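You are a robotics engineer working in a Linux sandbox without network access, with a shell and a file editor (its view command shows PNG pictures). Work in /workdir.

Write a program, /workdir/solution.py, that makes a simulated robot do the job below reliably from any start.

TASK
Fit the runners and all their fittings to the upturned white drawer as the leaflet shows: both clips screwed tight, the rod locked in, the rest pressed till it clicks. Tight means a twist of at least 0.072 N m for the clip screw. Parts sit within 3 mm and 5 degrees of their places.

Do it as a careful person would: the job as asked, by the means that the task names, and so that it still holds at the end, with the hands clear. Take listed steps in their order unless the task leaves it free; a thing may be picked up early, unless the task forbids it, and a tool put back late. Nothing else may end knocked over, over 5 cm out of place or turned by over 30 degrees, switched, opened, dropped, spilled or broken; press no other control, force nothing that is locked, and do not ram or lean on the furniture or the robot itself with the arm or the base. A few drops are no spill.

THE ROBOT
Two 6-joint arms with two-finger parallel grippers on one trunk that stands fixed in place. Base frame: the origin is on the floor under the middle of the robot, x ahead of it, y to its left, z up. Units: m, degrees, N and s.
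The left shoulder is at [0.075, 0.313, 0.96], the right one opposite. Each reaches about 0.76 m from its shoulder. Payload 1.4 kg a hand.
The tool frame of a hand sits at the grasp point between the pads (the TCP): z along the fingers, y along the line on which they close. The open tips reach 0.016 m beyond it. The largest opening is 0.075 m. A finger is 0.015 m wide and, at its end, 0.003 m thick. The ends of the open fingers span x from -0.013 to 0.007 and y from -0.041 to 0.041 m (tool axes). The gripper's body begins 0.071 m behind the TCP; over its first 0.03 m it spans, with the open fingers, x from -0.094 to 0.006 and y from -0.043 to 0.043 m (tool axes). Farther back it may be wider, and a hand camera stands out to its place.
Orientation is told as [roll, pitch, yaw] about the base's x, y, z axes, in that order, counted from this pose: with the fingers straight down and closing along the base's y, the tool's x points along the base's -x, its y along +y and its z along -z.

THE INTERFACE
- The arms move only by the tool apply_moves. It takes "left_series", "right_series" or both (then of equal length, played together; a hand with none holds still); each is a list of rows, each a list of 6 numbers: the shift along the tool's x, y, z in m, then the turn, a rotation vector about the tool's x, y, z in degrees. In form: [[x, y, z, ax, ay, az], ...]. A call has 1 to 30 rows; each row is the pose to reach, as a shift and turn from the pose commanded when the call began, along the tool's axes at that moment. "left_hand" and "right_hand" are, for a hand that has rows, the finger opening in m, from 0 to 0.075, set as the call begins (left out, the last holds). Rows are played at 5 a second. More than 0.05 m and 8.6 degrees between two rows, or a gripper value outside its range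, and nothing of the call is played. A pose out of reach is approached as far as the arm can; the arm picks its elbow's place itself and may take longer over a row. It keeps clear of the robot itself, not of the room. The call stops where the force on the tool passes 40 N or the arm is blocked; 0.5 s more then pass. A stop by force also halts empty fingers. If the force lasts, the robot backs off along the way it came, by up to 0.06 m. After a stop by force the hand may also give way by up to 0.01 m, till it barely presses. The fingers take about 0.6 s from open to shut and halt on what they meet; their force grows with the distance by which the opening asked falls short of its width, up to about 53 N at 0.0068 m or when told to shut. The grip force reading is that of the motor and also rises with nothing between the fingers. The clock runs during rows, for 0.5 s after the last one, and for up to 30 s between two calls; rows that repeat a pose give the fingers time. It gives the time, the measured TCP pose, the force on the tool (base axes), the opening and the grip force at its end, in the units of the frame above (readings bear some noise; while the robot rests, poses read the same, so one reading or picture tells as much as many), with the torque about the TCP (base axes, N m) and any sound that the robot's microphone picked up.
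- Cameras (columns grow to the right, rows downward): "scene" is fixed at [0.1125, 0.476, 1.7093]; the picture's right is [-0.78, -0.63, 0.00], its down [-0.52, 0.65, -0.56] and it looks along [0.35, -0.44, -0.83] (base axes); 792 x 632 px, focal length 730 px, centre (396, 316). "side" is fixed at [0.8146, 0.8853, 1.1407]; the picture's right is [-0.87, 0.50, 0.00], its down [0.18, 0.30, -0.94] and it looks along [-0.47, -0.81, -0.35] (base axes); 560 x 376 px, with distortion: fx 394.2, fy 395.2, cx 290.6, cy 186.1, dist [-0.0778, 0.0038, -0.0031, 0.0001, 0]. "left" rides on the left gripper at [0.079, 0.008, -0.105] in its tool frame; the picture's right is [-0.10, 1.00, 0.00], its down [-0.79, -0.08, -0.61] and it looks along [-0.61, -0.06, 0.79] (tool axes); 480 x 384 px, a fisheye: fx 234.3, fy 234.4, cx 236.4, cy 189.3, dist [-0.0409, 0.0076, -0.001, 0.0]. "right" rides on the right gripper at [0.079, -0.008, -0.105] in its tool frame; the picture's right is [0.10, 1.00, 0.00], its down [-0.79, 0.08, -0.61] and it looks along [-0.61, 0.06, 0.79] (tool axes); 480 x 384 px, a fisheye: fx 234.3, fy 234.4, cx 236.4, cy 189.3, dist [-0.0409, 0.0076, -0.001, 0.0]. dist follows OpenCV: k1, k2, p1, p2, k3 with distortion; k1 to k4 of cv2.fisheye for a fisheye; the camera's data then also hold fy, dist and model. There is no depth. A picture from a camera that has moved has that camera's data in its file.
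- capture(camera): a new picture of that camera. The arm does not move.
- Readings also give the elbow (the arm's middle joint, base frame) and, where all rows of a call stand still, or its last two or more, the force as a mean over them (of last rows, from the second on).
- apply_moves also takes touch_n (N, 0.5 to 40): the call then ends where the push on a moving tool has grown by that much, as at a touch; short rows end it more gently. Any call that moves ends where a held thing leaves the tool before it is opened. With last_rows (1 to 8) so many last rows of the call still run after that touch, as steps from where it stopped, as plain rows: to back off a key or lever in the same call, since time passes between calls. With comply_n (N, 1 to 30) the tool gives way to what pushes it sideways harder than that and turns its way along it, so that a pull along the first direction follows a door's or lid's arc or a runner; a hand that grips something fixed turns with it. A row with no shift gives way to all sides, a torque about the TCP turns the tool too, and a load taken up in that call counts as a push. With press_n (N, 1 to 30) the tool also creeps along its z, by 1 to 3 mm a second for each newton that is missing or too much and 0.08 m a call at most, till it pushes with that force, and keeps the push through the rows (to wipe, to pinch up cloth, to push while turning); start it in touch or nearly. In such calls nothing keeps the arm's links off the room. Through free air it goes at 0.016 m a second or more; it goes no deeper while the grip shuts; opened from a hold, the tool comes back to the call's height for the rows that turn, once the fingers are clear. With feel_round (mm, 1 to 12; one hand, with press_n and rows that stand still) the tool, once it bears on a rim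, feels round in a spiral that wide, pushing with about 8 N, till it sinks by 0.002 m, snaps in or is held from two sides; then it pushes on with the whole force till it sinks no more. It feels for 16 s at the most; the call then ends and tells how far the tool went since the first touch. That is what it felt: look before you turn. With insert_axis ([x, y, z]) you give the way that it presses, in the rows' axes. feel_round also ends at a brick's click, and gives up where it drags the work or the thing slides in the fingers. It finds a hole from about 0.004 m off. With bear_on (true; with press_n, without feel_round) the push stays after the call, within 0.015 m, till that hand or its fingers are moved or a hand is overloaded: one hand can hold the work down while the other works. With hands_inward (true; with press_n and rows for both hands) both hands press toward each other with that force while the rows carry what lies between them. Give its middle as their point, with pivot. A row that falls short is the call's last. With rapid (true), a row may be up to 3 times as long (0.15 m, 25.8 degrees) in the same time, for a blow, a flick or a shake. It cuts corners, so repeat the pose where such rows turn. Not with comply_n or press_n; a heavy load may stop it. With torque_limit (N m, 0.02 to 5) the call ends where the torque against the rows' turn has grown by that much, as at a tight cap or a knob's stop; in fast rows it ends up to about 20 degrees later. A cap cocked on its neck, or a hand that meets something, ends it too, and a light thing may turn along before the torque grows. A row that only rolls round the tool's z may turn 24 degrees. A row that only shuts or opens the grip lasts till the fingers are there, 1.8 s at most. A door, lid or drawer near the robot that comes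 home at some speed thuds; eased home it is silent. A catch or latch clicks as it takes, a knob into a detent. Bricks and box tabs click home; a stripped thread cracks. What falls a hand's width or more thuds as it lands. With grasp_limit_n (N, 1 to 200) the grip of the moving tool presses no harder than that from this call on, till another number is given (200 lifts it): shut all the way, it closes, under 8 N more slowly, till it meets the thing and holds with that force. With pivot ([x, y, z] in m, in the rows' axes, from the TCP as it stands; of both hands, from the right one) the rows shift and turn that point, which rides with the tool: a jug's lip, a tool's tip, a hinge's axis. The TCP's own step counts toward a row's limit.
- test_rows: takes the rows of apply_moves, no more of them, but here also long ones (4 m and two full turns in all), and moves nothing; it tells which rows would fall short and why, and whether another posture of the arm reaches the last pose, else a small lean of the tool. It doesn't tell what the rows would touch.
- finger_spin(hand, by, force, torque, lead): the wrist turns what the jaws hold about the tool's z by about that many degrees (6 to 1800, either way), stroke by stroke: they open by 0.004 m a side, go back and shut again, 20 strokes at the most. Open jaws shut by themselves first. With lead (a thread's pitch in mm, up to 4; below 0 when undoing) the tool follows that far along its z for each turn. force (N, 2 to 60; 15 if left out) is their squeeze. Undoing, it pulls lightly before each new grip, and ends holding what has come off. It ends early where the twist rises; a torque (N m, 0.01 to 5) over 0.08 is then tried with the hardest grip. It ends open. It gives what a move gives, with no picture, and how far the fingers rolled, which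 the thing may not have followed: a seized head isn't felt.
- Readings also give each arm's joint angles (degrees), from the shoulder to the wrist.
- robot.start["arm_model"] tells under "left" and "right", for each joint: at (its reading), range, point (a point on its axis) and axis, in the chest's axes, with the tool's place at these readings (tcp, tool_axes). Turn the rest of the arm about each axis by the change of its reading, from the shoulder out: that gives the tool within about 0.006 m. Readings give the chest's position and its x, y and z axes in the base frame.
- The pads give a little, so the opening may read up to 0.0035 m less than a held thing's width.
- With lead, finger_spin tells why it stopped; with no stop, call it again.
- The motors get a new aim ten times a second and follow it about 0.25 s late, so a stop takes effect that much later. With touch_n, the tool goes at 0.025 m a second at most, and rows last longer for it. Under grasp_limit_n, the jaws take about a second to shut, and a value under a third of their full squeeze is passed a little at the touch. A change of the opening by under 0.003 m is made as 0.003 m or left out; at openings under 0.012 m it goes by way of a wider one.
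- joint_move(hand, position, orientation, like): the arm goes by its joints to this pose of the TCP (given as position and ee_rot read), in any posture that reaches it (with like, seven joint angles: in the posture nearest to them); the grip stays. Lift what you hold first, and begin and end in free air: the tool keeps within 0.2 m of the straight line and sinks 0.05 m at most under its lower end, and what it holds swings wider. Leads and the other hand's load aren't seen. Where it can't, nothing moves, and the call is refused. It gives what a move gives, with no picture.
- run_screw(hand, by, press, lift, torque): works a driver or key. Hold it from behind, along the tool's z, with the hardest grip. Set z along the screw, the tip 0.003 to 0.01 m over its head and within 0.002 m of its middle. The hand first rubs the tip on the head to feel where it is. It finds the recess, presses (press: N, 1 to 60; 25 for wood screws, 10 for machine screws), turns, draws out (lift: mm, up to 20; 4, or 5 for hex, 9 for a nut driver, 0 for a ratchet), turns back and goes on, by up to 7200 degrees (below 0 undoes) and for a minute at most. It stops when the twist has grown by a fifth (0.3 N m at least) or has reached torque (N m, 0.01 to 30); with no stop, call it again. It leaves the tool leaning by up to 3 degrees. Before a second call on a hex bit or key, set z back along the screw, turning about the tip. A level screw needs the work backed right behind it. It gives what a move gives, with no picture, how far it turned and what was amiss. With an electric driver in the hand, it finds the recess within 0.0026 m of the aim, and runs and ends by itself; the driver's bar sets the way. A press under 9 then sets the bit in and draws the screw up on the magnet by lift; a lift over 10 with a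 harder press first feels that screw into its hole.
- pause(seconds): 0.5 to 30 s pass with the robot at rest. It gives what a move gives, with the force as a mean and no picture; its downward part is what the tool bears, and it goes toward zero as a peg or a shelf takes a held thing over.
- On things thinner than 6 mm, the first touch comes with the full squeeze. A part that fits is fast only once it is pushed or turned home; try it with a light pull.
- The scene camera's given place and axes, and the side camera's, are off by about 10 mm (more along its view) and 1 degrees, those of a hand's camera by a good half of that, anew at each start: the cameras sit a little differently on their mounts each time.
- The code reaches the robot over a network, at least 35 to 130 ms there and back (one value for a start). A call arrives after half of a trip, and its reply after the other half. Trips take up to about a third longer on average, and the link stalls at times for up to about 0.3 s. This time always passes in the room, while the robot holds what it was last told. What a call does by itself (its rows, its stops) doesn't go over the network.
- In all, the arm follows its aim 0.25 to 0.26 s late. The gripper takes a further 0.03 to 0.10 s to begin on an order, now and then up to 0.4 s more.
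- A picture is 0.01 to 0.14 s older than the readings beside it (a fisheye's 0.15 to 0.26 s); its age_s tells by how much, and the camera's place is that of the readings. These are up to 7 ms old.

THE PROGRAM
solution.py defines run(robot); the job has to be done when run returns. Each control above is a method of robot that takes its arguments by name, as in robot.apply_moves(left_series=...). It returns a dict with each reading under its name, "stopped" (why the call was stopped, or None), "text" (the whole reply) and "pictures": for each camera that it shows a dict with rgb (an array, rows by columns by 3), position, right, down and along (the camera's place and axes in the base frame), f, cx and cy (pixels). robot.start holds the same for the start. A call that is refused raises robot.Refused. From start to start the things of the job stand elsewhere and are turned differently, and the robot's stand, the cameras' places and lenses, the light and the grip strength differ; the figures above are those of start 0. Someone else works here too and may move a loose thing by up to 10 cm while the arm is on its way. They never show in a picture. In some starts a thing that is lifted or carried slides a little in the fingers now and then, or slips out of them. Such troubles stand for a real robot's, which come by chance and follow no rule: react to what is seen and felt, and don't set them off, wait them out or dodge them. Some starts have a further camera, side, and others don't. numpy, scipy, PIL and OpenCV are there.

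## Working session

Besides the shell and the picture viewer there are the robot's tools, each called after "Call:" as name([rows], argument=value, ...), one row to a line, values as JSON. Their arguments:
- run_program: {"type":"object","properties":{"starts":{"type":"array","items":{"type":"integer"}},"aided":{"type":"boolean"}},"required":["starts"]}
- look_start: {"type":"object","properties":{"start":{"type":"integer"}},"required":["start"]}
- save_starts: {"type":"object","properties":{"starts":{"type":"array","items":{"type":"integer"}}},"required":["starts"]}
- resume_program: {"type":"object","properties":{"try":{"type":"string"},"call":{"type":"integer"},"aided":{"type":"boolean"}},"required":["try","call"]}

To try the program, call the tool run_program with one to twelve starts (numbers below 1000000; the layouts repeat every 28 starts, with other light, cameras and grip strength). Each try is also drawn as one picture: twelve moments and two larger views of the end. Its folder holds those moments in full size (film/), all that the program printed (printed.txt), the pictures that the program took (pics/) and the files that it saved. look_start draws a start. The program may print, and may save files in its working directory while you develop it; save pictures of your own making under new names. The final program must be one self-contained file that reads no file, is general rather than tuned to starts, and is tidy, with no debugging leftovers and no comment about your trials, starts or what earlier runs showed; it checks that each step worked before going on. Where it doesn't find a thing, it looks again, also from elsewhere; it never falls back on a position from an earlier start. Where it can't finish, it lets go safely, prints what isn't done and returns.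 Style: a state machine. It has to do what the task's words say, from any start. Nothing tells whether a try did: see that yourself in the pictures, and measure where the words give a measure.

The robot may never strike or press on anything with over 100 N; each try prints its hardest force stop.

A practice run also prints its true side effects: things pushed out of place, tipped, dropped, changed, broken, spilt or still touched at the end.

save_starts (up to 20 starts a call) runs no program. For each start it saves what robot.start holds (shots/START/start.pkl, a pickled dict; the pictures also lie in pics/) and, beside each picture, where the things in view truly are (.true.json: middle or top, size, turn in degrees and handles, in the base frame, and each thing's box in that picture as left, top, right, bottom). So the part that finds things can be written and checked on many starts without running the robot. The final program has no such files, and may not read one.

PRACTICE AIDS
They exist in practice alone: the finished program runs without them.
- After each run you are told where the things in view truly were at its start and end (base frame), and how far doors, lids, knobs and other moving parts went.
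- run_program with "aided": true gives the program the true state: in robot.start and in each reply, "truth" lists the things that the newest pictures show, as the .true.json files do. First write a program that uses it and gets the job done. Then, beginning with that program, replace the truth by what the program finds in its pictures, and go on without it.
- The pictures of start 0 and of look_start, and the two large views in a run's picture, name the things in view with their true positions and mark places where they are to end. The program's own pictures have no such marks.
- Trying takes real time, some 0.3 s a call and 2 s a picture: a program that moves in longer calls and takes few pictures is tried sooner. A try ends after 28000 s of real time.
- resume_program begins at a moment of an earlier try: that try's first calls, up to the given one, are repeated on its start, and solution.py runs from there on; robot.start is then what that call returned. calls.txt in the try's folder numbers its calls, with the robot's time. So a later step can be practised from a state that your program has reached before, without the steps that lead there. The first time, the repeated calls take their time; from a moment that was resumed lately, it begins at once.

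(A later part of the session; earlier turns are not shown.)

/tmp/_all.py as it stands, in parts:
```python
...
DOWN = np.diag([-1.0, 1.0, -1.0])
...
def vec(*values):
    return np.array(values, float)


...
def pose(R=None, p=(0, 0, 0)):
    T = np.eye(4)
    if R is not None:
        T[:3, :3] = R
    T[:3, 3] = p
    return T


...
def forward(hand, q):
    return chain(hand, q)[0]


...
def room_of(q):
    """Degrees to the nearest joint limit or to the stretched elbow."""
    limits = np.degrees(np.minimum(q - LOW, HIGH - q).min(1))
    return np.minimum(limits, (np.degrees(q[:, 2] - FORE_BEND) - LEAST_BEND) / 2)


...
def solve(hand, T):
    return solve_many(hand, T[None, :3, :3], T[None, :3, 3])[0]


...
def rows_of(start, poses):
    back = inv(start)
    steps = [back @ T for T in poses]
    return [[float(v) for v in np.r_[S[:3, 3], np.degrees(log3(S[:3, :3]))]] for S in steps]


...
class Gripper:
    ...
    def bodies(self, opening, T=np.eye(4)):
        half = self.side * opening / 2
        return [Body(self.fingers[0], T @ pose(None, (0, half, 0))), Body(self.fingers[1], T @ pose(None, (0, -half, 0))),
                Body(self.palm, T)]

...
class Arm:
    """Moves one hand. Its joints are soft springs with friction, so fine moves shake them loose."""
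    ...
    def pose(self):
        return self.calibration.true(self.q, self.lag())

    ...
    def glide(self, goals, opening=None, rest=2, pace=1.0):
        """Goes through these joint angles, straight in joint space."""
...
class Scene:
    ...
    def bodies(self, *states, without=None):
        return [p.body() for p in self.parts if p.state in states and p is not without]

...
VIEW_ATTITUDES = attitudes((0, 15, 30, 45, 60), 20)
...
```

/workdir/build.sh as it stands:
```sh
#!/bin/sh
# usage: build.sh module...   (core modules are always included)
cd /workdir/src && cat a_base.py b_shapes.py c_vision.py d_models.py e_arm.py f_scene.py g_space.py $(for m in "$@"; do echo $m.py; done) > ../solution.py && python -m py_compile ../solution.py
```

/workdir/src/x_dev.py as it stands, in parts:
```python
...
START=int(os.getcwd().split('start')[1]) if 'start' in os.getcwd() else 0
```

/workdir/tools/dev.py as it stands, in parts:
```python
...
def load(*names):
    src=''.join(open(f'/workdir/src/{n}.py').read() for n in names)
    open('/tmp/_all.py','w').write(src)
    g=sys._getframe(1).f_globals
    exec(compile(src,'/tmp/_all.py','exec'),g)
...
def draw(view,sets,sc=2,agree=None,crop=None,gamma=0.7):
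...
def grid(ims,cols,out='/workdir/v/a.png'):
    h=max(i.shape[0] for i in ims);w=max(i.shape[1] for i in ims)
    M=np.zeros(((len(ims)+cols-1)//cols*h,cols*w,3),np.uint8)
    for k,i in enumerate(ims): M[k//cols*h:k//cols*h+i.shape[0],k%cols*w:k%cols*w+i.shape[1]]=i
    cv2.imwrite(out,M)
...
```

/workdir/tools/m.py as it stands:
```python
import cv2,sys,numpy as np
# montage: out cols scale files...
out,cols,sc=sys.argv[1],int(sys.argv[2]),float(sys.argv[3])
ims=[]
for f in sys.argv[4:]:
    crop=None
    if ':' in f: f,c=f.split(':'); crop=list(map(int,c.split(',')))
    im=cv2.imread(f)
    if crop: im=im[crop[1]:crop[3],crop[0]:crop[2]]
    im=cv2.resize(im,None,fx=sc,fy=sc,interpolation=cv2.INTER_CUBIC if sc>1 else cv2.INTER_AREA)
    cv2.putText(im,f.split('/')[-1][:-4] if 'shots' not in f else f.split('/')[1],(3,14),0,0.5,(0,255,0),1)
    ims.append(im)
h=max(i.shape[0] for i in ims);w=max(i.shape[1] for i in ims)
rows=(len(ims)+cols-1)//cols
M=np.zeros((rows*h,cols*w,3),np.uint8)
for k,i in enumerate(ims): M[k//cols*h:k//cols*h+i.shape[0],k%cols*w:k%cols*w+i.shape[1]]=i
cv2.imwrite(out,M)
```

Call:
run_program(starts=[196,197,198,199,200,201,202,203,204,205,206,207])

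```text
start 196: the program ran to its end; ended at 96 s after 50 calls; force stops 0; side effects: none; picture: runs/015_start196/film.png
truly, at the start (base frame, m): left locking clip middle [0.388, 0.34, 0.741], turned -90.0 degrees; right locking clip middle [0.388, -0.23, 0.741], turned -90.0 degrees; pinion rod middle [0.503, 0.45, 0.756], turned 0.0 degrees; clip screw middle [0.368, 0.4, 0.739], turned -90.0 degrees; release lever middle [0.7, 0.24, 0.727], turned -86.0 degrees; height wheel middle [0.423, 0.4, 0.739], turned -90.0 degrees; left runner middle [0.503, 0.267, 0.754], turned -90.0 degrees; end buffer middle [0.692, 0.403, 0.728], turned 44.0 degrees; soft close damper middle [0.569, 0.33, 0.743], turned -90.0 degrees; white rod bearing middle [0.702, 0.15, 0.731], turned -22.0 degrees; rod lock middle [0.608, 0.385, 0.74], turned -90.0 degrees; clip screw middle [0.368, -0.29, 0.739], turned -90.0 degrees; release lever middle [0.472, -0.23, 0.743], turned -90.0 degrees; height wheel middle [0.423, -0.29, 0.739], turned -90.0 degrees; right runner middle [0.503, -0.157, 0.754], turned -90.0 degrees; end buffer middle [0.696, -0.283, 0.728], turned -33.0 degrees
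truly, at the end (base frame, m): left locking clip middle [0.388, 0.34, 0.741], turned -90.0 degrees; right locking clip middle [0.388, -0.23, 0.741], turned -90.0 degrees; pinion rod middle [0.503, 0.45, 0.756], turned 0.0 degrees; clip screw middle [0.368, 0.4, 0.739], turned -90.0 degrees; release lever middle [0.7, 0.24, 0.727], turned -86.0 degrees; height wheel middle [0.423, 0.4, 0.739], turned -90.0 degrees; left runner middle [0.503, 0.267, 0.754], turned -90.0 degrees; end buffer middle [0.692, 0.403, 0.728], turned 44.0 degrees; soft close damper middle [0.569, 0.33, 0.743], turned -90.0 degrees; white rod bearing middle [0.702, 0.15, 0.731], turned -22.0 degrees; rod lock middle [0.608, 0.385, 0.74], turned -90.0 degrees; release lever middle [0.472, -0.23, 0.743], turned -90.0 degrees; height wheel middle [0.423, -0.29, 0.739], turned -90.0 degrees; right runner middle [0.503, -0.157, 0.754], turned -90.0 degrees; end buffer middle [0.696, -0.283, 0.728], turned -33.0 degrees; soft close damper middle [0.568, -0.22, 0.743], turned -90.0 degrees
sim 96 calls 50 real 112 cpu 7 apply_moves 65 capture 40

start 197: the program ran to its end; ended at 100 s after 57 calls; force stops 0; side effects: none; picture: runs/015_start197/film.png
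truly, at the start (base frame, m): left locking clip middle [0.388, 0.22, 0.741], turned -90.0 degrees; right locking clip middle [0.388, -0.35, 0.741], turned -90.0 degrees; pinion rod middle [0.503, 0.33, 0.756], turned 0.0 degrees; clip screw middle [0.368, 0.28, 0.739], turned -90.0 degrees; release lever middle [0.692, 0.131, 0.727], turned -10.0 degrees; height wheel middle [0.553, 0.381, 0.731], turned 175.0 degrees; left runner middle [0.503, 0.147, 0.754], turned -90.0 degrees; end buffer middle [0.316, 0.209, 0.728], turned -178.0 degrees; soft close damper middle [0.569, 0.21, 0.743], turned -90.0 degrees; white rod bearing middle [0.543, 0.265, 0.746], turned -90.0 degrees; rod lock middle [0.608, 0.265, 0.74], turned -90.0 degrees; release lever middle [0.687, -0.373, 0.727], turned -20.0 degrees; height wheel middle [0.423, -0.41, 0.739], turned -90.0 degrees; right runner middle [0.503, -0.277, 0.754], turned -90.0 degrees; end buffer middle [0.69, -0.217, 0.728], turned -108.0 degrees; soft close damper middle [0.568, -0.34, 0.743], turned -90.0 degrees
truly, at the end (base frame, m): left locking clip middle [0.388, 0.22, 0.741], turned -90.0 degrees; right locking clip middle [0.388, -0.35, 0.741], turned -90.0 degrees; pinion rod middle [0.503, 0.33, 0.756], turned 0.0 degrees; clip screw middle [0.368, 0.28, 0.739], turned -90.0 degrees; release lever middle [0.692, 0.131, 0.727], turned -10.0 degrees; height wheel middle [0.553, 0.381, 0.731], turned 175.0 degrees; left runner middle [0.503, 0.147, 0.754], turned -90.0 degrees; end buffer middle [0.316, 0.209, 0.728], turned -178.0 degrees; soft close damper middle [0.569, 0.21, 0.743], turned -90.0 degrees; white rod bearing middle [0.543, 0.265, 0.746], turned -90.0 degrees; rod lock middle [0.608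, 0.265, 0.74], turned -90.0 degrees; release lever middle [0.687, -0.373, 0.727], turned -20.0 degrees; height wheel middle [0.423, -0.41, 0.739], turned -90.0 degrees; right runner middle [0.503, -0.277, 0.754], turned -90.0 degrees; end buffer middle [0.69, -0.217, 0.728], turned -108.0 degrees; soft close damper middle [0.568, -0.34, 0.743], turned -90.0 degrees
sim 100 calls 57 real 103 cpu 7 apply_moves 61 capture 34

start 198: the program ran to its end; ended at 107 s after 63 calls; force stops 0; side effects: none; picture: runs/015_start198/film.png
truly, at the start (base frame, m): left locking clip middle [0.338, 0.27, 0.741], turned -90.0 degrees; right locking clip middle [0.338, -0.3, 0.741], turned -90.0 degrees; pinion rod middle [0.453, 0.38, 0.756], turned 0.0 degrees; clip screw middle [0.318, 0.33, 0.739], turned -90.0 degrees; release lever middle [0.43, 0.437, 0.727], turned -88.0 degrees; height wheel middle [0.373, 0.33, 0.739], turned -90.0 degrees; left runner middle [0.453, 0.197, 0.754], turned -90.0 degrees; end buffer middle [0.346, 0.432, 0.728], turned -115.0 degrees; soft close damper middle [0.519, 0.26, 0.743], turned -90.0 degrees; white rod bearing middle [0.529, 0.436, 0.731], turned -140.0 degrees; rod lock middle [0.651, 0.329, 0.727], turned -61.0 degrees; clip screw middle [0.318, -0.36, 0.739], turned -90.0 degrees; release lever middle [0.422, -0.3, 0.743], turned -90.0 degrees; height wheel middle [0.461, -0.468, 0.731], turned 2.0 degrees; right runner middle [0.453, -0.227, 0.754], turned -90.0 degrees; end buffer middle [0.639, -0.11, 0.728], turned -7.0 degrees
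truly, at the end (base frame, m): left locking clip middle [0.338, 0.27, 0.741], turned -90.0 degrees; right locking clip middle [0.338, -0.3, 0.741], turned -90.0 degrees; pinion rod middle [0.453, 0.38, 0.756], turned 0.0 degrees; clip screw middle [0.318, 0.33, 0.739], turned -90.0 degrees; release lever middle [0.43, 0.437, 0.727], turned -88.0 degrees; height wheel middle [0.373, 0.33, 0.739], turned -90.0 degrees; left runner middle [0.453, 0.197, 0.754], turned -90.0 degrees; end buffer middle [0.346, 0.432, 0.728], turned -115.0 degrees; soft close damper middle [0.519, 0.26, 0.743], turned -90.0 degrees; white rod bearing middle [0.528, 0.436, 0.731], turned -99.0 degrees; rod lock middle [0.647, 0.329, 0.728], turned -55.0 degrees; release lever middle [0.422, -0.3, 0.743], turned -90.0 degrees; height wheel middle [0.461, -0.468, 0.731], turned 2.0 degrees; right runner middle [0.453, -0.227, 0.754], turned -90.0 degrees; end buffer middle [0.639, -0.11, 0.728], turned -7.0 degrees; soft close damper middle [0.518, -0.29, 0.743], turned -90.0 degrees
sim 107 calls 63 real 110 cpu 7 apply_moves 64 capture 39

start 199: the program ran to its end; ended at 118 s after 63 calls; force stops 0; side effects: none; picture: runs/015_start199/film.png
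truly, at the start (base frame, m): left locking clip middle [0.684, 0.045, 0.738], turned 55.0 degrees; right locking clip middle [0.388, -0.4, 0.741], turned -90.0 degrees; pinion rod middle [0.503, 0.28, 0.756], turned 0.0 degrees; clip screw middle [0.368, 0.23, 0.739], turned -90.0 degrees; release lever middle [0.472, 0.17, 0.743], turned -90.0 degrees; height wheel middle [0.436, 0.324, 0.728], turned -152.0 degrees; left runner middle [0.503, 0.097, 0.754], turned -90.0 degrees; end buffer middle [0.692, 0.222, 0.728], turned 124.0 degrees; soft close damper middle [0.569, 0.16, 0.743], turned -90.0 degrees; white rod bearing middle [0.57, 0.327, 0.736], turned 89.0 degrees; rod lock middle [0.608, 0.215, 0.74], turned -90.0 degrees; release lever middle [0.472, -0.4, 0.743], turned -90.0 degrees; height wheel middle [0.423, -0.46, 0.739], turned -90.0 degrees; right runner middle [0.503, -0.327, 0.754], turned -90.0 degrees; end buffer middle [0.414, -0.56, 0.731], turned -92.0 degrees; soft close damper middle [0.692, -0.504, 0.728], turned 137.0 degrees
truly, at the end (base frame, m): left locking clip middle [0.686, 0.045, 0.737], turned 54.0 degrees; right locking clip middle [0.388, -0.4, 0.741], turned -90.0 degrees; pinion rod middle [0.503, 0.28, 0.756], turned 0.0 degrees; clip screw middle [0.368, 0.23, 0.739], turned -90.0 degrees; release lever middle [0.472, 0.17, 0.743], turned -90.0 degrees; height wheel middle [0.436, 0.324, 0.728], turned -152.0 degrees; left runner middle [0.503, 0.097, 0.754], turned -90.0 degrees; end buffer middle [0.692, 0.222, 0.728], turned 124.0 degrees; soft close damper middle [0.569, 0.16, 0.743], turned -90.0 degrees; white rod bearing middle [0.572, 0.328, 0.735], turned 91.0 degrees; rod lock middle [0.608, 0.215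, 0.74], turned -90.0 degrees; release lever middle [0.472, -0.4, 0.743], turned -90.0 degrees; height wheel middle [0.423, -0.46, 0.739], turned -90.0 degrees; right runner middle [0.503, -0.327, 0.754], turned -90.0 degrees; end buffer middle [0.414, -0.56, 0.731], turned -92.0 degrees; soft close damper middle [0.692, -0.504, 0.728], turned 137.0 degrees
sim 118 calls 63 real 122 cpu 7 apply_moves 76 capture 39

start 200: the program ran to its end; ended at 69 s after 44 calls; force stops 0; side effects: none; picture: runs/015_start200/film.png
truly, at the start (base frame, m): left locking clip middle [0.238, 0.17, 0.741], turned -90.0 degrees; right locking clip middle [0.238, -0.4, 0.741], turned -90.0 degrees; pinion rod middle [0.353, 0.28, 0.756], turned 0.0 degrees; clip screw middle [0.218, 0.23, 0.739], turned -90.0 degrees; release lever middle [0.322, 0.17, 0.743], turned -90.0 degrees; height wheel middle [0.273, 0.23, 0.739], turned -90.0 degrees; left runner middle [0.353, 0.097, 0.754], turned -90.0 degrees; end buffer middle [0.418, 0.329, 0.728], turned 139.0 degrees; soft close damper middle [0.419, 0.16, 0.743], turned -90.0 degrees; white rod bearing middle [0.544, 0.117, 0.731], turned -5.0 degrees; rod lock middle [0.458, 0.215, 0.74], turned -90.0 degrees; clip screw middle [0.218, -0.46, 0.739], turned -90.0 degrees; release lever middle [0.322, -0.4, 0.743], turned -90.0 degrees; height wheel middle [0.273, -0.46, 0.739], turned -90.0 degrees; right runner middle [0.353, -0.327, 0.754], turned -90.0 degrees; end buffer middle [0.207, -0.56, 0.731], turned -96.0 degrees
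truly, at the end (base frame, m): left locking clip middle [0.238, 0.17, 0.741], turned -90.0 degrees; right locking clip middle [0.238, -0.4, 0.741], turned -90.0 degrees; pinion rod middle [0.353, 0.28, 0.756], turned 0.0 degrees; clip screw middle [0.218, 0.23, 0.739], turned -90.0 degrees; release lever middle [0.322, 0.17, 0.743], turned -90.0 degrees; height wheel middle [0.273, 0.23, 0.739], turned -90.0 degrees; left runner middle [0.353, 0.097, 0.754], turned -90.0 degrees; end buffer middle [0.418, 0.329, 0.728], turned 139.0 degrees; soft close damper middle [0.419, 0.16, 0.743], turned -90.0 degrees; white rod bearing middle [0.544, 0.117, 0.731], turned -5.0 degrees; rod lock middle [0.458, 0.215, 0.74], turned -90.0 degrees; release lever middle [0.322, -0.4, 0.743], turned -90.0 degrees; height wheel middle [0.273, -0.46, 0.739], turned -90.0 degrees; right runner middle [0.353, -0.327, 0.754], turned -90.0 degrees; end buffer middle [0.207, -0.56, 0.731], turned -96.0 degrees; soft close damper middle [0.418, -0.39, 0.743], turned -90.0 degrees
sim 69 calls 44 real 89 cpu 6 apply_moves 46 capture 38

start 201: the program ran to its end; ended at 93 s after 56 calls; force stops 0; side effects: none; picture: runs/015_start201/film.png
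truly, at the start (base frame, m): left locking clip middle [0.338, 0.32, 0.741], turned -90.0 degrees; right locking clip middle [0.338, -0.25, 0.741], turned -90.0 degrees; pinion rod middle [0.453, 0.43, 0.756], turned 0.0 degrees; clip screw middle [0.318, 0.38, 0.739], turned -90.0 degrees; release lever middle [0.422, 0.32, 0.743], turned -90.0 degrees; height wheel middle [0.669, 0.409, 0.728], turned 94.0 degrees; left runner middle [0.453, 0.247, 0.754], turned -90.0 degrees; end buffer middle [0.375, 0.479, 0.728], turned 130.0 degrees; soft close damper middle [0.646, 0.333, 0.728], turned 178.0 degrees; white rod bearing middle [0.493, 0.365, 0.746], turned -90.0 degrees; rod lock middle [0.558, 0.365, 0.74], turned -90.0 degrees; clip screw middle [0.318, -0.31, 0.739], turned -90.0 degrees; release lever middle [0.422, -0.25, 0.743], turned -90.0 degrees; height wheel middle [0.269, -0.332, 0.728], turned -14.0 degrees; right runner middle [0.453, -0.177, 0.754], turned -90.0 degrees; end buffer middle [0.64, -0.349, 0.728], turned 113.0 degrees
truly, at the end (base frame, m): left locking clip middle [0.338, 0.32, 0.741], turned -90.0 degrees; right locking clip middle [0.338, -0.25, 0.741], turned -90.0 degrees; pinion rod middle [0.436, 0.43, 0.756], turned 0.0 degrees; clip screw middle [0.318, 0.38, 0.739], turned -90.0 degrees; release lever middle [0.422, 0.32, 0.743], turned -90.0 degrees; height wheel middle [0.669, 0.41, 0.728], turned 93.0 degrees; left runner middle [0.453, 0.247, 0.754], turned -90.0 degrees; end buffer middle [0.375, 0.479, 0.728], turned 130.0 degrees; soft close damper middle [0.647, 0.322, 0.728], turned 180.0 degrees; white rod bearing middle [0.493, 0.365, 0.746], turned -90.0 degrees; rod lock middle [0.558, 0.365,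 0.74], turned -90.0 degrees; release lever middle [0.422, -0.25, 0.743], turned -90.0 degrees; height wheel middle [0.269, -0.332, 0.728], turned -14.0 degrees; right runner middle [0.453, -0.177, 0.754], turned -90.0 degrees; end buffer middle [0.64, -0.349, 0.728], turned 113.0 degrees; soft close damper middle [0.518, -0.24, 0.743], turned -90.0 degrees
sim 94 calls 56 real 102 cpu 6 apply_moves 56 capture 40

start 202: the program ran to its end; ended at 97 s after 52 calls; force stops 0; side effects: none; picture: runs/015_start202/film.png
truly, at the start (base frame, m): left locking clip middle [0.388, 0.27, 0.741], turned -90.0 degrees; right locking clip middle [0.388, -0.3, 0.741], turned -90.0 degrees; pinion rod middle [0.503, 0.38, 0.756], turned 0.0 degrees; clip screw middle [0.368, 0.33, 0.739], turned -90.0 degrees; release lever middle [0.472, 0.27, 0.743], turned -90.0 degrees; height wheel middle [0.423, 0.33, 0.739], turned -90.0 degrees; left runner middle [0.503, 0.197, 0.754], turned -90.0 degrees; end buffer middle [0.367, 0.426, 0.728], turned 109.0 degrees; soft close damper middle [0.569, 0.26, 0.743], turned -90.0 degrees; white rod bearing middle [0.313, 0.394, 0.731], turned 178.0 degrees; rod lock middle [0.608, 0.315, 0.74], turned -90.0 degrees; clip screw middle [0.368, -0.36, 0.739], turned -90.0 degrees; release lever middle [0.472, -0.3, 0.743], turned -90.0 degrees; height wheel middle [0.691, -0.189, 0.728], turned -16.0 degrees; right runner middle [0.503, -0.227, 0.754], turned -90.0 degrees; end buffer middle [0.71, -0.323, 0.728], turned -78.0 degrees
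truly, at the end (base frame, m): left locking clip middle [0.388, 0.27, 0.741], turned -90.0 degrees; right locking clip middle [0.388, -0.3, 0.741], turned -90.0 degrees; pinion rod middle [0.503, 0.38, 0.756], turned 0.0 degrees; clip screw middle [0.368, 0.33, 0.739], turned -90.0 degrees; release lever middle [0.472, 0.27, 0.743], turned -90.0 degrees; height wheel middle [0.423, 0.33, 0.739], turned -90.0 degrees; left runner middle [0.503, 0.197, 0.754], turned -90.0 degrees; end buffer middle [0.367, 0.426, 0.728], turned 109.0 degrees; soft close damper middle [0.569, 0.26, 0.743], turned -90.0 degrees; white rod bearing middle [0.313, 0.394, 0.731], turned 178.0 degrees; rod lock middle [0.608, 0.315, 0.74], turned -90.0 degrees; release lever middle [0.472, -0.3, 0.743], turned -90.0 degrees; height wheel middle [0.702, -0.237, 0.728], turned -13.0 degrees; right runner middle [0.503, -0.227, 0.754], turned -90.0 degrees; end buffer middle [0.71, -0.323, 0.728], turned -78.0 degrees; soft close damper middle [0.568, -0.29, 0.743], turned -90.0 degrees
sim 97 calls 52 real 115 cpu 7 apply_moves 69 capture 40

start 203: the program ran to its end; ended at 78 s after 45 calls; force stops 0; side effects: none; picture: runs/015_start203/film.png
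truly, at the start (base frame, m): left locking clip middle [0.438, 0.22, 0.741], turned -90.0 degrees; right locking clip middle [0.438, -0.35, 0.741], turned -90.0 degrees; pinion rod middle [0.553, 0.33, 0.756], turned 0.0 degrees; clip screw middle [0.418, 0.28, 0.739], turned -90.0 degrees; release lever middle [0.522, 0.22, 0.743], turned -90.0 degrees; height wheel middle [0.368, 0.337, 0.728], turned 129.0 degrees; left runner middle [0.553, 0.147, 0.754], turned -90.0 degrees; end buffer middle [0.528, 0.28, 0.741], turned -90.0 degrees; soft close damper middle [0.619, 0.21, 0.743], turned -90.0 degrees; white rod bearing middle [0.748, 0.117, 0.731], turned 70.0 degrees; rod lock middle [0.658, 0.265, 0.74], turned -90.0 degrees; release lever middle [0.522, -0.35, 0.743], turned -90.0 degrees; height wheel middle [0.473, -0.41, 0.739], turned -90.0 degrees; right runner middle [0.553, -0.277, 0.754], turned -90.0 degrees; end buffer middle [0.367, -0.329, 0.728], turned 77.0 degrees; soft close damper middle [0.618, -0.34, 0.743], turned -90.0 degrees
truly, at the end (base frame, m): left locking clip middle [0.438, 0.22, 0.741], turned -90.0 degrees; right locking clip middle [0.438, -0.35, 0.741], turned -90.0 degrees; pinion rod middle [0.553, 0.33, 0.756], turned 0.0 degrees; clip screw middle [0.418, 0.28, 0.739], turned -90.0 degrees; release lever middle [0.522, 0.22, 0.743], turned -90.0 degrees; height wheel middle [0.368, 0.337, 0.728], turned 129.0 degrees; left runner middle [0.553, 0.147, 0.754], turned -90.0 degrees; end buffer middle [0.528, 0.28, 0.741], turned -90.0 degrees; soft close damper middle [0.619, 0.21, 0.743], turned -90.0 degrees; white rod bearing middle [0.748, 0.117, 0.731], turned 70.0 degrees; rod lock middle [0.658, 0.265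, 0.74], turned -90.0 degrees; release lever middle [0.522, -0.35, 0.743], turned -90.0 degrees; height wheel middle [0.473, -0.41, 0.739], turned -90.0 degrees; right runner middle [0.553, -0.277, 0.754], turned -90.0 degrees; end buffer middle [0.367, -0.329, 0.728], turned 77.0 degrees; soft close damper middle [0.618, -0.34, 0.743], turned -90.0 degrees
sim 78 calls 45 real 100 cpu 7 apply_moves 54 capture 39

start 204: the program ran to its end; ended at 98 s after 56 calls; force stops 0; side effects: none; picture: runs/015_start204/film.png
truly, at the start (base frame, m): left locking clip middle [0.438, 0.27, 0.741], turned -90.0 degrees; right locking clip middle [0.438, -0.3, 0.741], turned -90.0 degrees; pinion rod middle [0.553, 0.38, 0.756], turned 0.0 degrees; clip screw middle [0.418, 0.33, 0.739], turned -90.0 degrees; release lever middle [0.522, 0.27, 0.743], turned -90.0 degrees; height wheel middle [0.503, 0.427, 0.728], turned -4.0 degrees; left runner middle [0.553, 0.197, 0.754], turned -90.0 degrees; end buffer middle [0.579, 0.429, 0.728], turned 56.0 degrees; soft close damper middle [0.619, 0.26, 0.743], turned -90.0 degrees; white rod bearing middle [0.593, 0.315, 0.746], turned -90.0 degrees; rod lock middle [0.745, 0.244, 0.728], turned -13.0 degrees; release lever middle [0.522, -0.3, 0.743], turned -90.0 degrees; height wheel middle [0.368, -0.377, 0.728], turned -16.0 degrees; right runner middle [0.553, -0.227, 0.754], turned -90.0 degrees; end buffer middle [0.424, -0.458, 0.728], turned -38.0 degrees; soft close damper middle [0.618, -0.29, 0.743], turned -90.0 degrees
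truly, at the end (base frame, m): left locking clip middle [0.438, 0.27, 0.741], turned -90.0 degrees; right locking clip middle [0.438, -0.3, 0.741], turned -90.0 degrees; pinion rod middle [0.553, 0.38, 0.756], turned 0.0 degrees; clip screw middle [0.418, 0.33, 0.739], turned -90.0 degrees; release lever middle [0.522, 0.27, 0.743], turned -90.0 degrees; height wheel middle [0.502, 0.426, 0.728], turned -1.0 degrees; left runner middle [0.553, 0.197, 0.754], turned -90.0 degrees; end buffer middle [0.579, 0.429, 0.728], turned 56.0 degrees; soft close damper middle [0.619, 0.26, 0.743], turned -90.0 degrees; white rod bearing middle [0.593, 0.315, 0.746], turned -90.0 degrees; rod lock middle [0.745, 0.244, 0.728], turned -13.0 degrees; release lever middle [0.522, -0.3, 0.743], turned -90.0 degrees; height wheel middle [0.368, -0.377, 0.728], turned -16.0 degrees; right runner middle [0.553, -0.227, 0.754], turned -90.0 degrees; end buffer middle [0.396, -0.467, 0.728], turned -119.0 degrees; soft close damper middle [0.618, -0.29, 0.743], turned -90.0 degrees
sim 98 calls 56 real 115 cpu 7 apply_moves 60 capture 48

start 205: the program ran to its end; ended at 93 s after 56 calls; force stops 0; side effects: none; picture: runs/015_start205/film.png
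truly, at the start (base frame, m): left locking clip middle [0.238, 0.32, 0.741], turned -90.0 degrees; right locking clip middle [0.238, -0.25, 0.741], turned -90.0 degrees; pinion rod middle [0.353, 0.43, 0.756], turned 0.0 degrees; clip screw middle [0.218, 0.38, 0.739], turned -90.0 degrees; release lever middle [0.55, 0.291, 0.729], turned 10.0 degrees; height wheel middle [0.188, 0.475, 0.728], turned 170.0 degrees; left runner middle [0.353, 0.247, 0.754], turned -90.0 degrees; end buffer middle [0.538, 0.325, 0.728], turned 65.0 degrees; soft close damper middle [0.419, 0.31, 0.743], turned -90.0 degrees; white rod bearing middle [0.393, 0.365, 0.746], turned -90.0 degrees; rod lock middle [0.458, 0.365, 0.74], turned -90.0 degrees; clip screw middle [0.218, -0.31, 0.739], turned -90.0 degrees; release lever middle [0.322, -0.25, 0.743], turned -90.0 degrees; height wheel middle [0.278, -0.403, 0.73], turned -67.0 degrees; right runner middle [0.353, -0.177, 0.754], turned -90.0 degrees; end buffer middle [0.3, -0.412, 0.728], turned -58.0 degrees
truly, at the end (base frame, m): left locking clip middle [0.238, 0.32, 0.741], turned -90.0 degrees; right locking clip middle [0.238, -0.25, 0.741], turned -90.0 degrees; pinion rod middle [0.353, 0.43, 0.756], turned 0.0 degrees; clip screw middle [0.218, 0.38, 0.739], turned -90.0 degrees; release lever middle [0.55, 0.291, 0.729], turned 10.0 degrees; height wheel middle [0.188, 0.475, 0.728], turned 170.0 degrees; left runner middle [0.353, 0.247, 0.754], turned -90.0 degrees; end buffer middle [0.538, 0.325, 0.728], turned 65.0 degrees; soft close damper middle [0.419, 0.31, 0.743], turned -90.0 degrees; white rod bearing middle [0.393, 0.365, 0.746], turned -90.0 degrees; rod lock middle [0.458, 0.365, 0.74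], turned -90.0 degrees; clip screw middle [0.218, -0.31, 0.739], turned -90.0 degrees; release lever middle [0.322, -0.25, 0.743], turned -90.0 degrees; height wheel middle [0.278, -0.403, 0.73], turned -67.0 degrees; right runner middle [0.353, -0.177, 0.754], turned -90.0 degrees; end buffer middle [0.3, -0.412, 0.728], turned -58.0 degrees
sim 93 calls 56 real 124 cpu 8 apply_moves 67 capture 49

start 206: the program ran to its end; ended at 76 s after 44 calls; force stops 0; side effects: none; picture: runs/015_start206/film.png
truly, at the start (base frame, m): left locking clip middle [0.338, 0.22, 0.741], turned -90.0 degrees; right locking clip middle [0.338, -0.35, 0.741], turned -90.0 degrees; pinion rod middle [0.453, 0.33, 0.756], turned 0.0 degrees; clip screw middle [0.318, 0.28, 0.739], turned -90.0 degrees; release lever middle [0.422, 0.22, 0.743], turned -90.0 degrees; height wheel middle [0.373, 0.28, 0.739], turned -90.0 degrees; left runner middle [0.453, 0.147, 0.754], turned -90.0 degrees; end buffer middle [0.428, 0.28, 0.741], turned -90.0 degrees; soft close damper middle [0.519, 0.21, 0.743], turned -90.0 degrees; white rod bearing middle [0.493, 0.265, 0.746], turned -90.0 degrees; rod lock middle [0.496, 0.379, 0.727], turned -1.0 degrees; clip screw middle [0.318, -0.41, 0.739], turned -90.0 degrees; release lever middle [0.422, -0.35, 0.743], turned -90.0 degrees; height wheel middle [0.265, -0.209, 0.731], turned -72.0 degrees; right runner middle [0.453, -0.277, 0.754], turned -90.0 degrees; end buffer middle [0.388, -0.51, 0.728], turned 17.0 degrees
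truly, at the end (base frame, m): left locking clip middle [0.338, 0.22, 0.741], turned -90.0 degrees; right locking clip middle [0.338, -0.35, 0.741], turned -90.0 degrees; pinion rod middle [0.453, 0.33, 0.756], turned 0.0 degrees; clip screw middle [0.318, 0.28, 0.739], turned -90.0 degrees; release lever middle [0.422, 0.22, 0.743], turned -90.0 degrees; height wheel middle [0.373, 0.28, 0.739], turned -90.0 degrees; left runner middle [0.453, 0.147, 0.754], turned -90.0 degrees; end buffer middle [0.428, 0.28, 0.741], turned -90.0 degrees; soft close damper middle [0.519, 0.21, 0.743], turned -90.0 degrees; white rod bearing middle [0.493, 0.265, 0.746], turned -90.0 degrees; rod lock middle [0.496, 0.379, 0.727], turned -1.0 degrees; release lever middle [0.422, -0.35, 0.743], turned -90.0 degrees; height wheel middle [0.265, -0.209, 0.731], turned -72.0 degrees; right runner middle [0.453, -0.277, 0.754], turned -90.0 degrees; end buffer middle [0.388, -0.51, 0.728], turned 17.0 degrees; soft close damper middle [0.518, -0.34, 0.743], turned -90.0 degrees
sim 76 calls 44 real 94 cpu 6 apply_moves 49 capture 39

start 207: the program ran to its end; ended at 110 s after 56 calls; force stops 0; side effects: none; picture: runs/015_start207/film.png
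truly, at the start (base frame, m): left locking clip middle [0.338, 0.37, 0.741], turned -90.0 degrees; right locking clip middle [0.338, -0.2, 0.741], turned -90.0 degrees; pinion rod middle [0.453, 0.481, 0.756], turned 0.0 degrees; clip screw middle [0.318, 0.43, 0.739], turned -90.0 degrees; release lever middle [0.422, 0.37, 0.743], turned -90.0 degrees; height wheel middle [0.657, 0.443, 0.728], turned 173.0 degrees; left runner middle [0.453, 0.297, 0.754], turned -90.0 degrees; end buffer middle [0.263, 0.286, 0.728], turned -131.0 degrees; soft close damper middle [0.518, 0.36, 0.743], turned -90.0 degrees; white rod bearing middle [0.347, 0.527, 0.736], turned 91.0 degrees; rod lock middle [0.635, 0.297, 0.732], turned -90.0 degrees; clip screw middle [0.318, -0.26, 0.739], turned -90.0 degrees; release lever middle [0.422, -0.2, 0.743], turned -90.0 degrees; height wheel middle [0.373, -0.26, 0.739], turned -90.0 degrees; right runner middle [0.453, -0.127, 0.754], turned -90.0 degrees; end buffer middle [0.646, -0.292, 0.731], turned -29.0 degrees
truly, at the end (base frame, m): left locking clip middle [0.338, 0.37, 0.741], turned -90.0 degrees; right locking clip middle [0.338, -0.2, 0.741], turned -90.0 degrees; pinion rod middle [0.453, 0.481, 0.756], turned 0.0 degrees; clip screw middle [0.318, 0.43, 0.739], turned -90.0 degrees; release lever middle [0.422, 0.37, 0.743], turned -90.0 degrees; height wheel middle [0.657, 0.443, 0.728], turned 173.0 degrees; left runner middle [0.453, 0.297, 0.754], turned -90.0 degrees; end buffer middle [0.263, 0.286, 0.728], turned -131.0 degrees; soft close damper middle [0.518, 0.36, 0.743], turned -90.0 degrees; white rod bearing middle [0.347, 0.527, 0.736], turned 91.0 degrees; rod lock middle [0.635, 0.297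, 0.732], turned -90.0 degrees; release lever middle [0.422, -0.2, 0.743], turned -90.0 degrees; height wheel middle [0.373, -0.26, 0.739], turned -90.0 degrees; right runner middle [0.453, -0.127, 0.754], turned -90.0 degrees; end buffer middle [0.646, -0.292, 0.731], turned -29.0 degrees; soft close damper middle [0.518, -0.19, 0.743], turned -90.0 degrees
sim 110 calls 56 real 126 cpu 8 apply_moves 75 capture 44
```

```bash
cd /workdir; cat runs/015_start201/log.txt; grep -h "#" runs/015*/log.txt | cut -c1-220 | head; grep -h "no view" runs/015*/log.txt; grep -h route runs/015*/log.txt | awk '$3>0' | tr '\n' ' '; ls -la --time-style=full-iso runs/015*/views.pkl | awk '{print $7,$9}'
```

```text
board [0.45 0.02 0.72]
first left 0.6591921738174162 sim 7 calls 3 real 10 cpu 3 apply_moves 4 capture 3
route 1 0.0
survey -150 380 0.69 [ 4.09 -1.61  0.41 -0.22 -0.16  0.3 ] [-169.27  361.17  237.92]
route 1 0.0
survey 60 440 0.57 [-0.94  1.22  0.22  0.14  0.08 -0.07] [-10.3  431.18 231.11]
route 1 0.0
survey 190 330 0.62 [ 0.69  1.05  0.3   0.03 -0.06  0.2 ] [127.28 369.81 237.83]
route 2 0.0
survey 195 130 0.81 [ 1.97 -3.13  0.23  0.3  -0.03 -0.38] [140.92 186.31 235.24]
route 4 0.0
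survey -185 190 0.64 [ 0.39  1.01 -0.36  0.09  0.07  0.02] [-184.85  265.84  230.86]
route 4 0.0
wheel [216. 375.   8.] 0.83 [-0.67  0.11 -0.55  0.02  0.03  0.04] [-42.21   8.93 152.33]
route 1 0.0
wheel [216. 375.   8.] 0.59 [ 0.34  0.13  1.55  0.31 -0.15  0.06] [-32.37 107.25  90.45]
route 1 0.0
wheel [216. 375.   8.] 0.79 [ 0.19 -0.37  0.31  0.19 -0.07 -0.1 ] [-117.97  -29.35   76.49]
route 5 0.0
buffer [-79. 444.   8.] 0.6 [-0.78 -1.34 -0.54 -0.2   0.07  0.08] [-28.59  -5.33 154.97]
route 1 0.0
buffer [-79. 444.   8.] 0.86 [ 0.97  1.42  0.18  0.14 -0.06 -0.14] [ 71.97 -58.42 128.84]
route 1 0.0
buffer [-79. 444.   8.] 0.59 [-1.38 -1.25 -0.94 -0.29 -0.09 -0.1 ] [ 60.42  43.88 114.44]
route 5 0.0
damper [192. 298.   8.] 0.39 [0. 0. 0. 0. 0. 0.] [ -8.79 -47.71 149.07]
route 1 0.0
damper [192. 298.   8.] 0.94 [ 0.25 -0.33  0.23  0.02  0.02 -0.12] [-102.63   10.18  119.54]
route 4 0.0
damper [192. 298.   8.] 0.69 [ 1.1   0.64  0.15  0.06 -0.    0.16] [ 22.57  84.54 140.96]
route 1 0.0
first right 0.7328504431710867 sim 57 calls 33 real 68 cpu 5 apply_moves 36 capture 28
route 1 0.0
survey -150 380 0.75 [ 1.09 -3.09  3.77 -0.87  0.15  0.03] [-147.78 -392.91  245.34]
route 1 0.0
survey 60 440 0.6 [-0.24  1.42  1.16  0.11 -0.83 -0.11] [ -15.74 -434.12  232.17]
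route 1 0.0
survey 190 330 0.74 [-1.25 -1.8  -0.31  0.55  0.12 -0.37] [ 127.77 -372.29  235.53]
route 2 0.0
survey 195 130 0.72 [ 0.02  1.11 -1.78  0.15  0.34  0.42] [ 116.71 -108.83  291.87]
route 2 0.0
survey -185 190 0.69 [ 2.57 -1.71  2.22 -0.13 -0.13 -0.03] [-167.3  -236.12  239.35]
route 3 0.0
   #44 t=72 apply_moves {'right hand out of reach, approached as far as the arm can': "row 5 (row 5: the arm would meet the robot's body; short by 0.017 m and 2.0 degrees)"}
wheel [-184. -367.    8.] 0.53 [-2.04 -0.4  -1.1  -0.06  0.54 -0.01] [-23.92 -13.16 197.96]
route 1 0.0
wheel [-184. -367.    8.] 0.54 [ 0.91 -0.37 -0.73  0.04 -0.84  0.08] [ 88.59 -41.72 167.93]
route 3 0.0
wheel [-184. -367.    8.] 0.56 [ 1.86  0.16  1.04  0.13 -0.24 -0.03] [-71.77 -81.39 144.3 ]
route 2 0.0
buffer [ 187. -383.    8.] 0.57 [-1.41 -0.97 -0.92  0.07  0.11 -0.09] [-45.65 -43.67 176.68]
route 1 0.0
   #52 t=88 apply_moves {'right hand out of reach, approached as far as the arm can': 'row 16 (row 16: the arm is stretched; short by 0.003 m and 4.0 degrees)'}
buffer [ 187. -383.    8.] 0.19 [0. 0. 0. 0. 0. 0.] [-74.87  75.95 167.82]
route 1 0.0
buffer [ 187. -383.    8.] 0.85 [ 2.43 -2.11  5.16  0.21 -0.05 -0.33] [-97.37 -55.16 122.77]
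route 1 0.0
   #1 t=5 apply_moves {'head pan, tilt': [-17.6, 65.3]}
   #2 t=7 apply_moves {'head pan, tilt': [-17.6, 65.3]}
   #4 t=10 apply_moves {'head pan, tilt': [-17.6, 65.3]}
   #6 t=13 apply_moves {'head pan, tilt': [-17.6, 65.3]}
   #8 t=15 apply_moves {'head pan, tilt': [-17.6, 65.3]}
   #10 t=18 apply_moves {'head pan, tilt': [-17.6, 65.3]}
   #12 t=20 apply_moves {'left hand out of reach, approached as far as the arm can': "row 11 (row 11: the arm would meet the robot's body; short by 0.01 m and 1.0 degrees)", 'head pan, tilt': [-17.6, 65.3]}
   #14 t=24 apply_moves {'head pan, tilt': [-17.6, 65.3]}
   #16 t=26 apply_moves {'head pan, tilt': [-17.6, 65.3]}
   #18 t=31 apply_moves {'head pan, tilt': [-17.6, 65.3]}
route 5 1.0 route 5 4.0 18:11:28.373243290 runs/015_start196/views.pkl
18:12:58.758360604 runs/015_start197/views.pkl
18:13:01.916632211 runs/015_start198/views.pkl
18:13:08.664632533 runs/015_start199/views.pkl
18:11:48.672263038 runs/015_start200/views.pkl
18:12:48.363898535 runs/015_start201/views.pkl
18:11:33.561747722 runs/015_start202/views.pkl
18:11:17.048627197 runs/015_start203/views.pkl
18:12:11.553694824 runs/015_start204/views.pkl
18:11:37.609461623 runs/015_start205/views.pkl
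18:11:55.684060036 runs/015_start206/views.pkl
18:12:24.934653723 runs/015_start207/views.pkl
```

```bash
cd /workdir; grep "out of reach" runs/015*/log.txt | sed 's/out of reach, approached as far as the arm can//; s/, .head pan.*//; s/runs.015_//' | cut -c1-190; cat runs/015*/log.txt | grep -E "^(survey|[a-z]+ \[)" | sed -E 's/^survey -?[0-9]+ [0-9]+ //; s/^[a-z]+ \[[^]]*\] //' | awk '{print $1}' | sort -n | head -14 | tr '\n' ' '
```

```text
start200/log.txt:   #12 t=20 apply_moves {'left hand ': "row 11 (row 11: the arm would meet the robot's body; short by 0.01 m and 1.0 degrees)"
start200/log.txt:   #36 t=56 apply_moves {'right hand ': "row 18 (row 18: the arm would meet the robot's body; short by 0.005 m and 2.0 degrees)"
start201/log.txt:   #44 t=72 apply_moves {'right hand ': "row 5 (row 5: the arm would meet the robot's body; short by 0.017 m and 2.0 degrees)"}
start201/log.txt:   #52 t=88 apply_moves {'right hand ': 'row 16 (row 16: the arm is stretched; short by 0.003 m and 4.0 degrees)'}
start202/log.txt:   #23 t=38 apply_moves {'left hand ': "row 10 (row 10: the arm would meet the robot's body; short by 0.005 m and 9.0 degrees)"}
start205/log.txt:   #12 t=22 apply_moves {'left hand ': "row 14 (row 14: the arm would meet the robot's body; short by 0.005 m and 1.0 degrees)"
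start205/log.txt:   #42 t=70 apply_moves {'right hand ': "row 14 (row 14: the arm would meet the robot's body; short by 0.009 m and 0.0 degrees)"
start205/log.txt:   #54 t=90 apply_moves {'right hand ': "row 16 (row 16: the arm would meet the robot's body; short by 0.002 m and 4.0 degrees)"
start206/log.txt:   #32 t=54 apply_moves {'right hand ': "row 8 (row 8: the arm would meet the robot's body; short by 0.01 m and 4.0 degrees)"}
start206/log.txt:   #44 t=76 apply_moves {'right hand ': 'row 13 (row 13: joint 4 at its end (1 is at the shoulder); short by 0.018 m and 7.0 degrees)'}
start207/log.txt:   #24 t=48 apply_moves {'left hand ': "row 26 (row 26: the arm would meet the robot's body; short by 0.01 m and 0.0 degrees)"}
board board board board board board board board board board board board 0.19 0.25 
```

```bash
cd /workdir; cat >> tools/dev.py <<'E'
def views_of(folder):
    """Views saved by a survey, rebuilt."""
    g=sys._getframe(1).f_globals;out=[];G={h:g['Gripper'](h) for h in('left','right')}
    for d in pickle.load(open(folder+'/views.pkl','rb')):
        v=g['View'](dict(rgb=d['rgb'],f=d['focal'][0],fy=d['focal'][1],cx=d['middle'][0],cy=d['middle'][1],dist=d['dist'],model=d['model'],right=[1,0,0],down=[0,1,0],along=[0,0,1],position=[0,0,0]))
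        v.T=d['T'];v.own=[g['Body'](b.shape,T) for b,T in zip(G[d['hand']].bodies(0.07),d['own'])];v.tag=d['tag'];v.hand=d['hand'];v.score=d['score'];v.placed=v.score>0.42;out.append(v)
    return out
E
cat > /tmp/t.py <<'E'
import sys;sys.path.insert(0,'/workdir/tools');from dev import *
load('a_base','b_shapes','c_vision','d_models','e_arm','f_scene','g_space')
V=views_of('/workdir/runs/015_start201')
grid([draw(v,[],1,gamma=1) for v in V if v.hand=='left'][:9],3)
E
python /tmp/t.py
```

```text
(no output)
```

View /workdir/v/a.png

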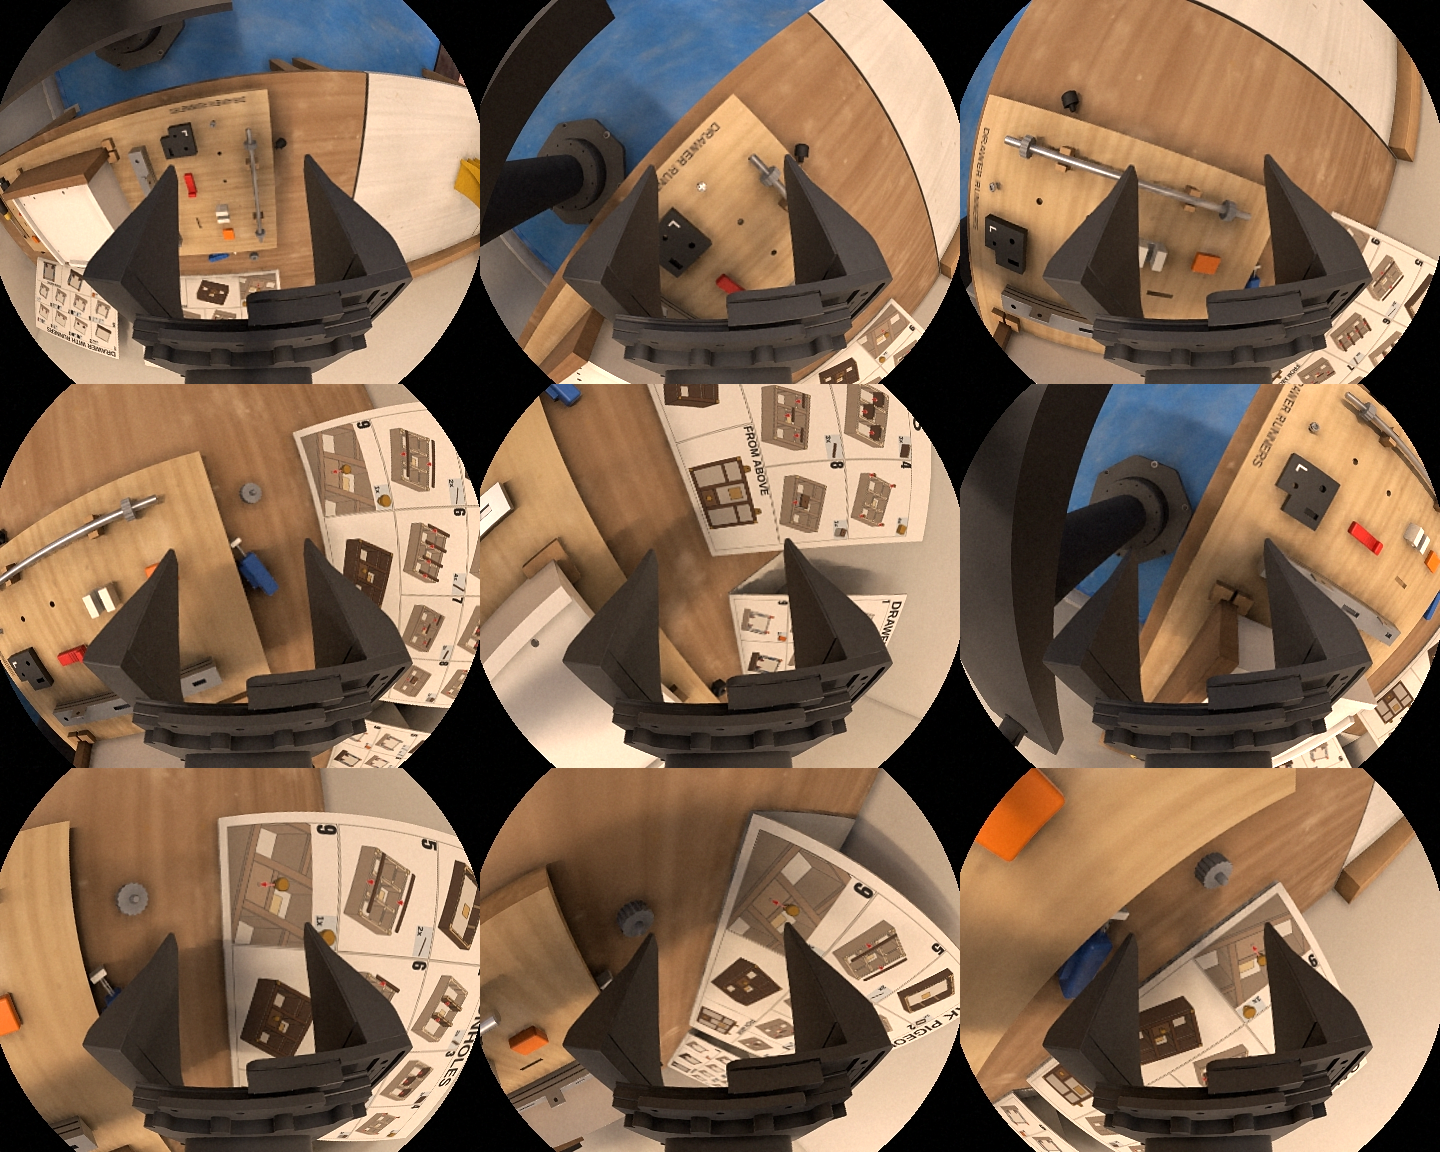

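```bash
cd /workdir; cat > src/x_probe.py <<'E'

def run(robot):
    rng=np.random.default_rng(START);h='left';a=Arm(robot,h,np.eye(4));a.glide([a.rest]);out=[]
    q0=solve(h,pose(DOWN,(0.36,0.3,0.9)));a.glide([q0])
    while len(out)<260:
        R=VIEW_ATTITUDES[rng.integers(len(VIEW_ATTITUDES))];p=vec(rng.uniform(0.05,0.33),rng.uniform(-0.05,0.62),rng.uniform(0.72,0.95))
        q=solve(h,pose(R,p))
        if room_of(q[None])[0]<3 or abs(q[5])>1.7: continue
        path=np.linspace(q0,q,31)[1:]
        r=robot.test_rows(left_series=rows_of(a.command,[forward(h,x) for x in path]))
        out.append((path,r['text']))
    pickle.dump(out,open('probe.pkl','wb'))
E
./build.sh x_dev x_probe
```

```text
(no output)
```

Call:
run_program(starts=[196], aided=true)

```text
start 196: the program ran to its end; ended at 40 s after 262 calls; force stops 0; side effects: none; picture: runs/016_start196/film.png
truly, at the start (base frame, m): left locking clip middle [0.388, 0.34, 0.741], turned -90.0 degrees; right locking clip middle [0.388, -0.23, 0.741], turned -90.0 degrees; pinion rod middle [0.503, 0.45, 0.756], turned 0.0 degrees; clip screw middle [0.368, 0.4, 0.739], turned -90.0 degrees; release lever middle [0.7, 0.24, 0.727], turned -86.0 degrees; height wheel middle [0.423, 0.4, 0.739], turned -90.0 degrees; left runner middle [0.503, 0.267, 0.754], turned -90.0 degrees; end buffer middle [0.692, 0.403, 0.728], turned 44.0 degrees; soft close damper middle [0.569, 0.33, 0.743], turned -90.0 degrees; white rod bearing middle [0.702, 0.15, 0.731], turned -22.0 degrees; rod lock middle [0.608, 0.385, 0.74], turned -90.0 degrees; clip screw middle [0.368, -0.29, 0.739], turned -90.0 degrees; release lever middle [0.472, -0.23, 0.743], turned -90.0 degrees;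 height wheel middle [0.423, -0.29, 0.739], turned -90.0 degrees; right runner middle [0.503, -0.157, 0.754], turned -90.0 degrees; end buffer middle [0.696, -0.283, 0.728], turned -33.0 degrees
truly, at the end (base frame, m): left locking clip middle [0.388, 0.34, 0.741], turned -90.0 degrees; right locking clip middle [0.388, -0.23, 0.741], turned -90.0 degrees; pinion rod middle [0.503, 0.45, 0.756], turned 0.0 degrees; clip screw middle [0.368, 0.4, 0.739], turned -90.0 degrees; release lever middle [0.7, 0.24, 0.727], turned -86.0 degrees; height wheel middle [0.423, 0.4, 0.739], turned -90.0 degrees; left runner middle [0.503, 0.267, 0.754], turned -90.0 degrees; end buffer middle [0.692, 0.403, 0.728], turned 44.0 degrees; soft close damper middle [0.569, 0.33, 0.743], turned -90.0 degrees; white rod bearing middle [0.702, 0.15, 0.731], turned -22.0 degrees; rod lock middle [0.608, 0.385, 0.74], turned -90.0 degrees; clip screw middle [0.368, -0.29, 0.739], turned -90.0 degrees; release lever middle [0.472, -0.23, 0.743], turned -90.0 degrees; height wheel middle [0.423, -0.29, 0.739], turned -90.0 degrees; right runner middle [0.503, -0.157, 0.754], turned -90.0 degrees; end buffer middle [0.696, -0.283, 0.728], turned -33.0 degrees
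```

```bash
cd /workdir; cat > /tmp/t.py <<'E'
import sys;sys.path.insert(0,'/workdir/tools');from dev import *
load('a_base','b_shapes','c_vision','d_models','e_arm','f_scene','g_space')
import re,collections
P=pickle.load(open('/workdir/runs/016_start196/probe.pkl','rb'))
print([t[:330] for _,t in P if 'body' in t][:2]);print(collections.Counter(re.sub(r'[-\d.]+','',t)[:90] for _,t in P).most_common(6))
E
python /tmp/t.py
```

```text
["left hand would fall short: row 28, 29, 30 (row 28: the arm would meet the robot's body; short by 0.006 m and 4.0 degrees; no clear posture reaches the last pose from here)", "left hand would fall short: row 25, 26, 27, 28, 29, 30 (row 25: the arm would meet the robot's body; short by 0.004 m and 2.0 degrees; no clear posture reaches the last pose from here)"]
[('every row is in reach', 150), ("left hand would fall short: row , , , , , , , ,  (row : the arm would meet the robot's bod", 12), ("left hand would fall short: row , , , , , , ,  (row : the arm would meet the robot's body;", 11), ("left hand would fall short: row , , , , ,  (row : the arm would meet the robot's body; sho", 10), ("left hand would fall short: row , , , , , , , , , ,  (row : the arm would meet the robot's", 10), ('left hand would fall short: row , , , , , , , , , , , ,  (row : the arm would meet the rob', 8)]
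```

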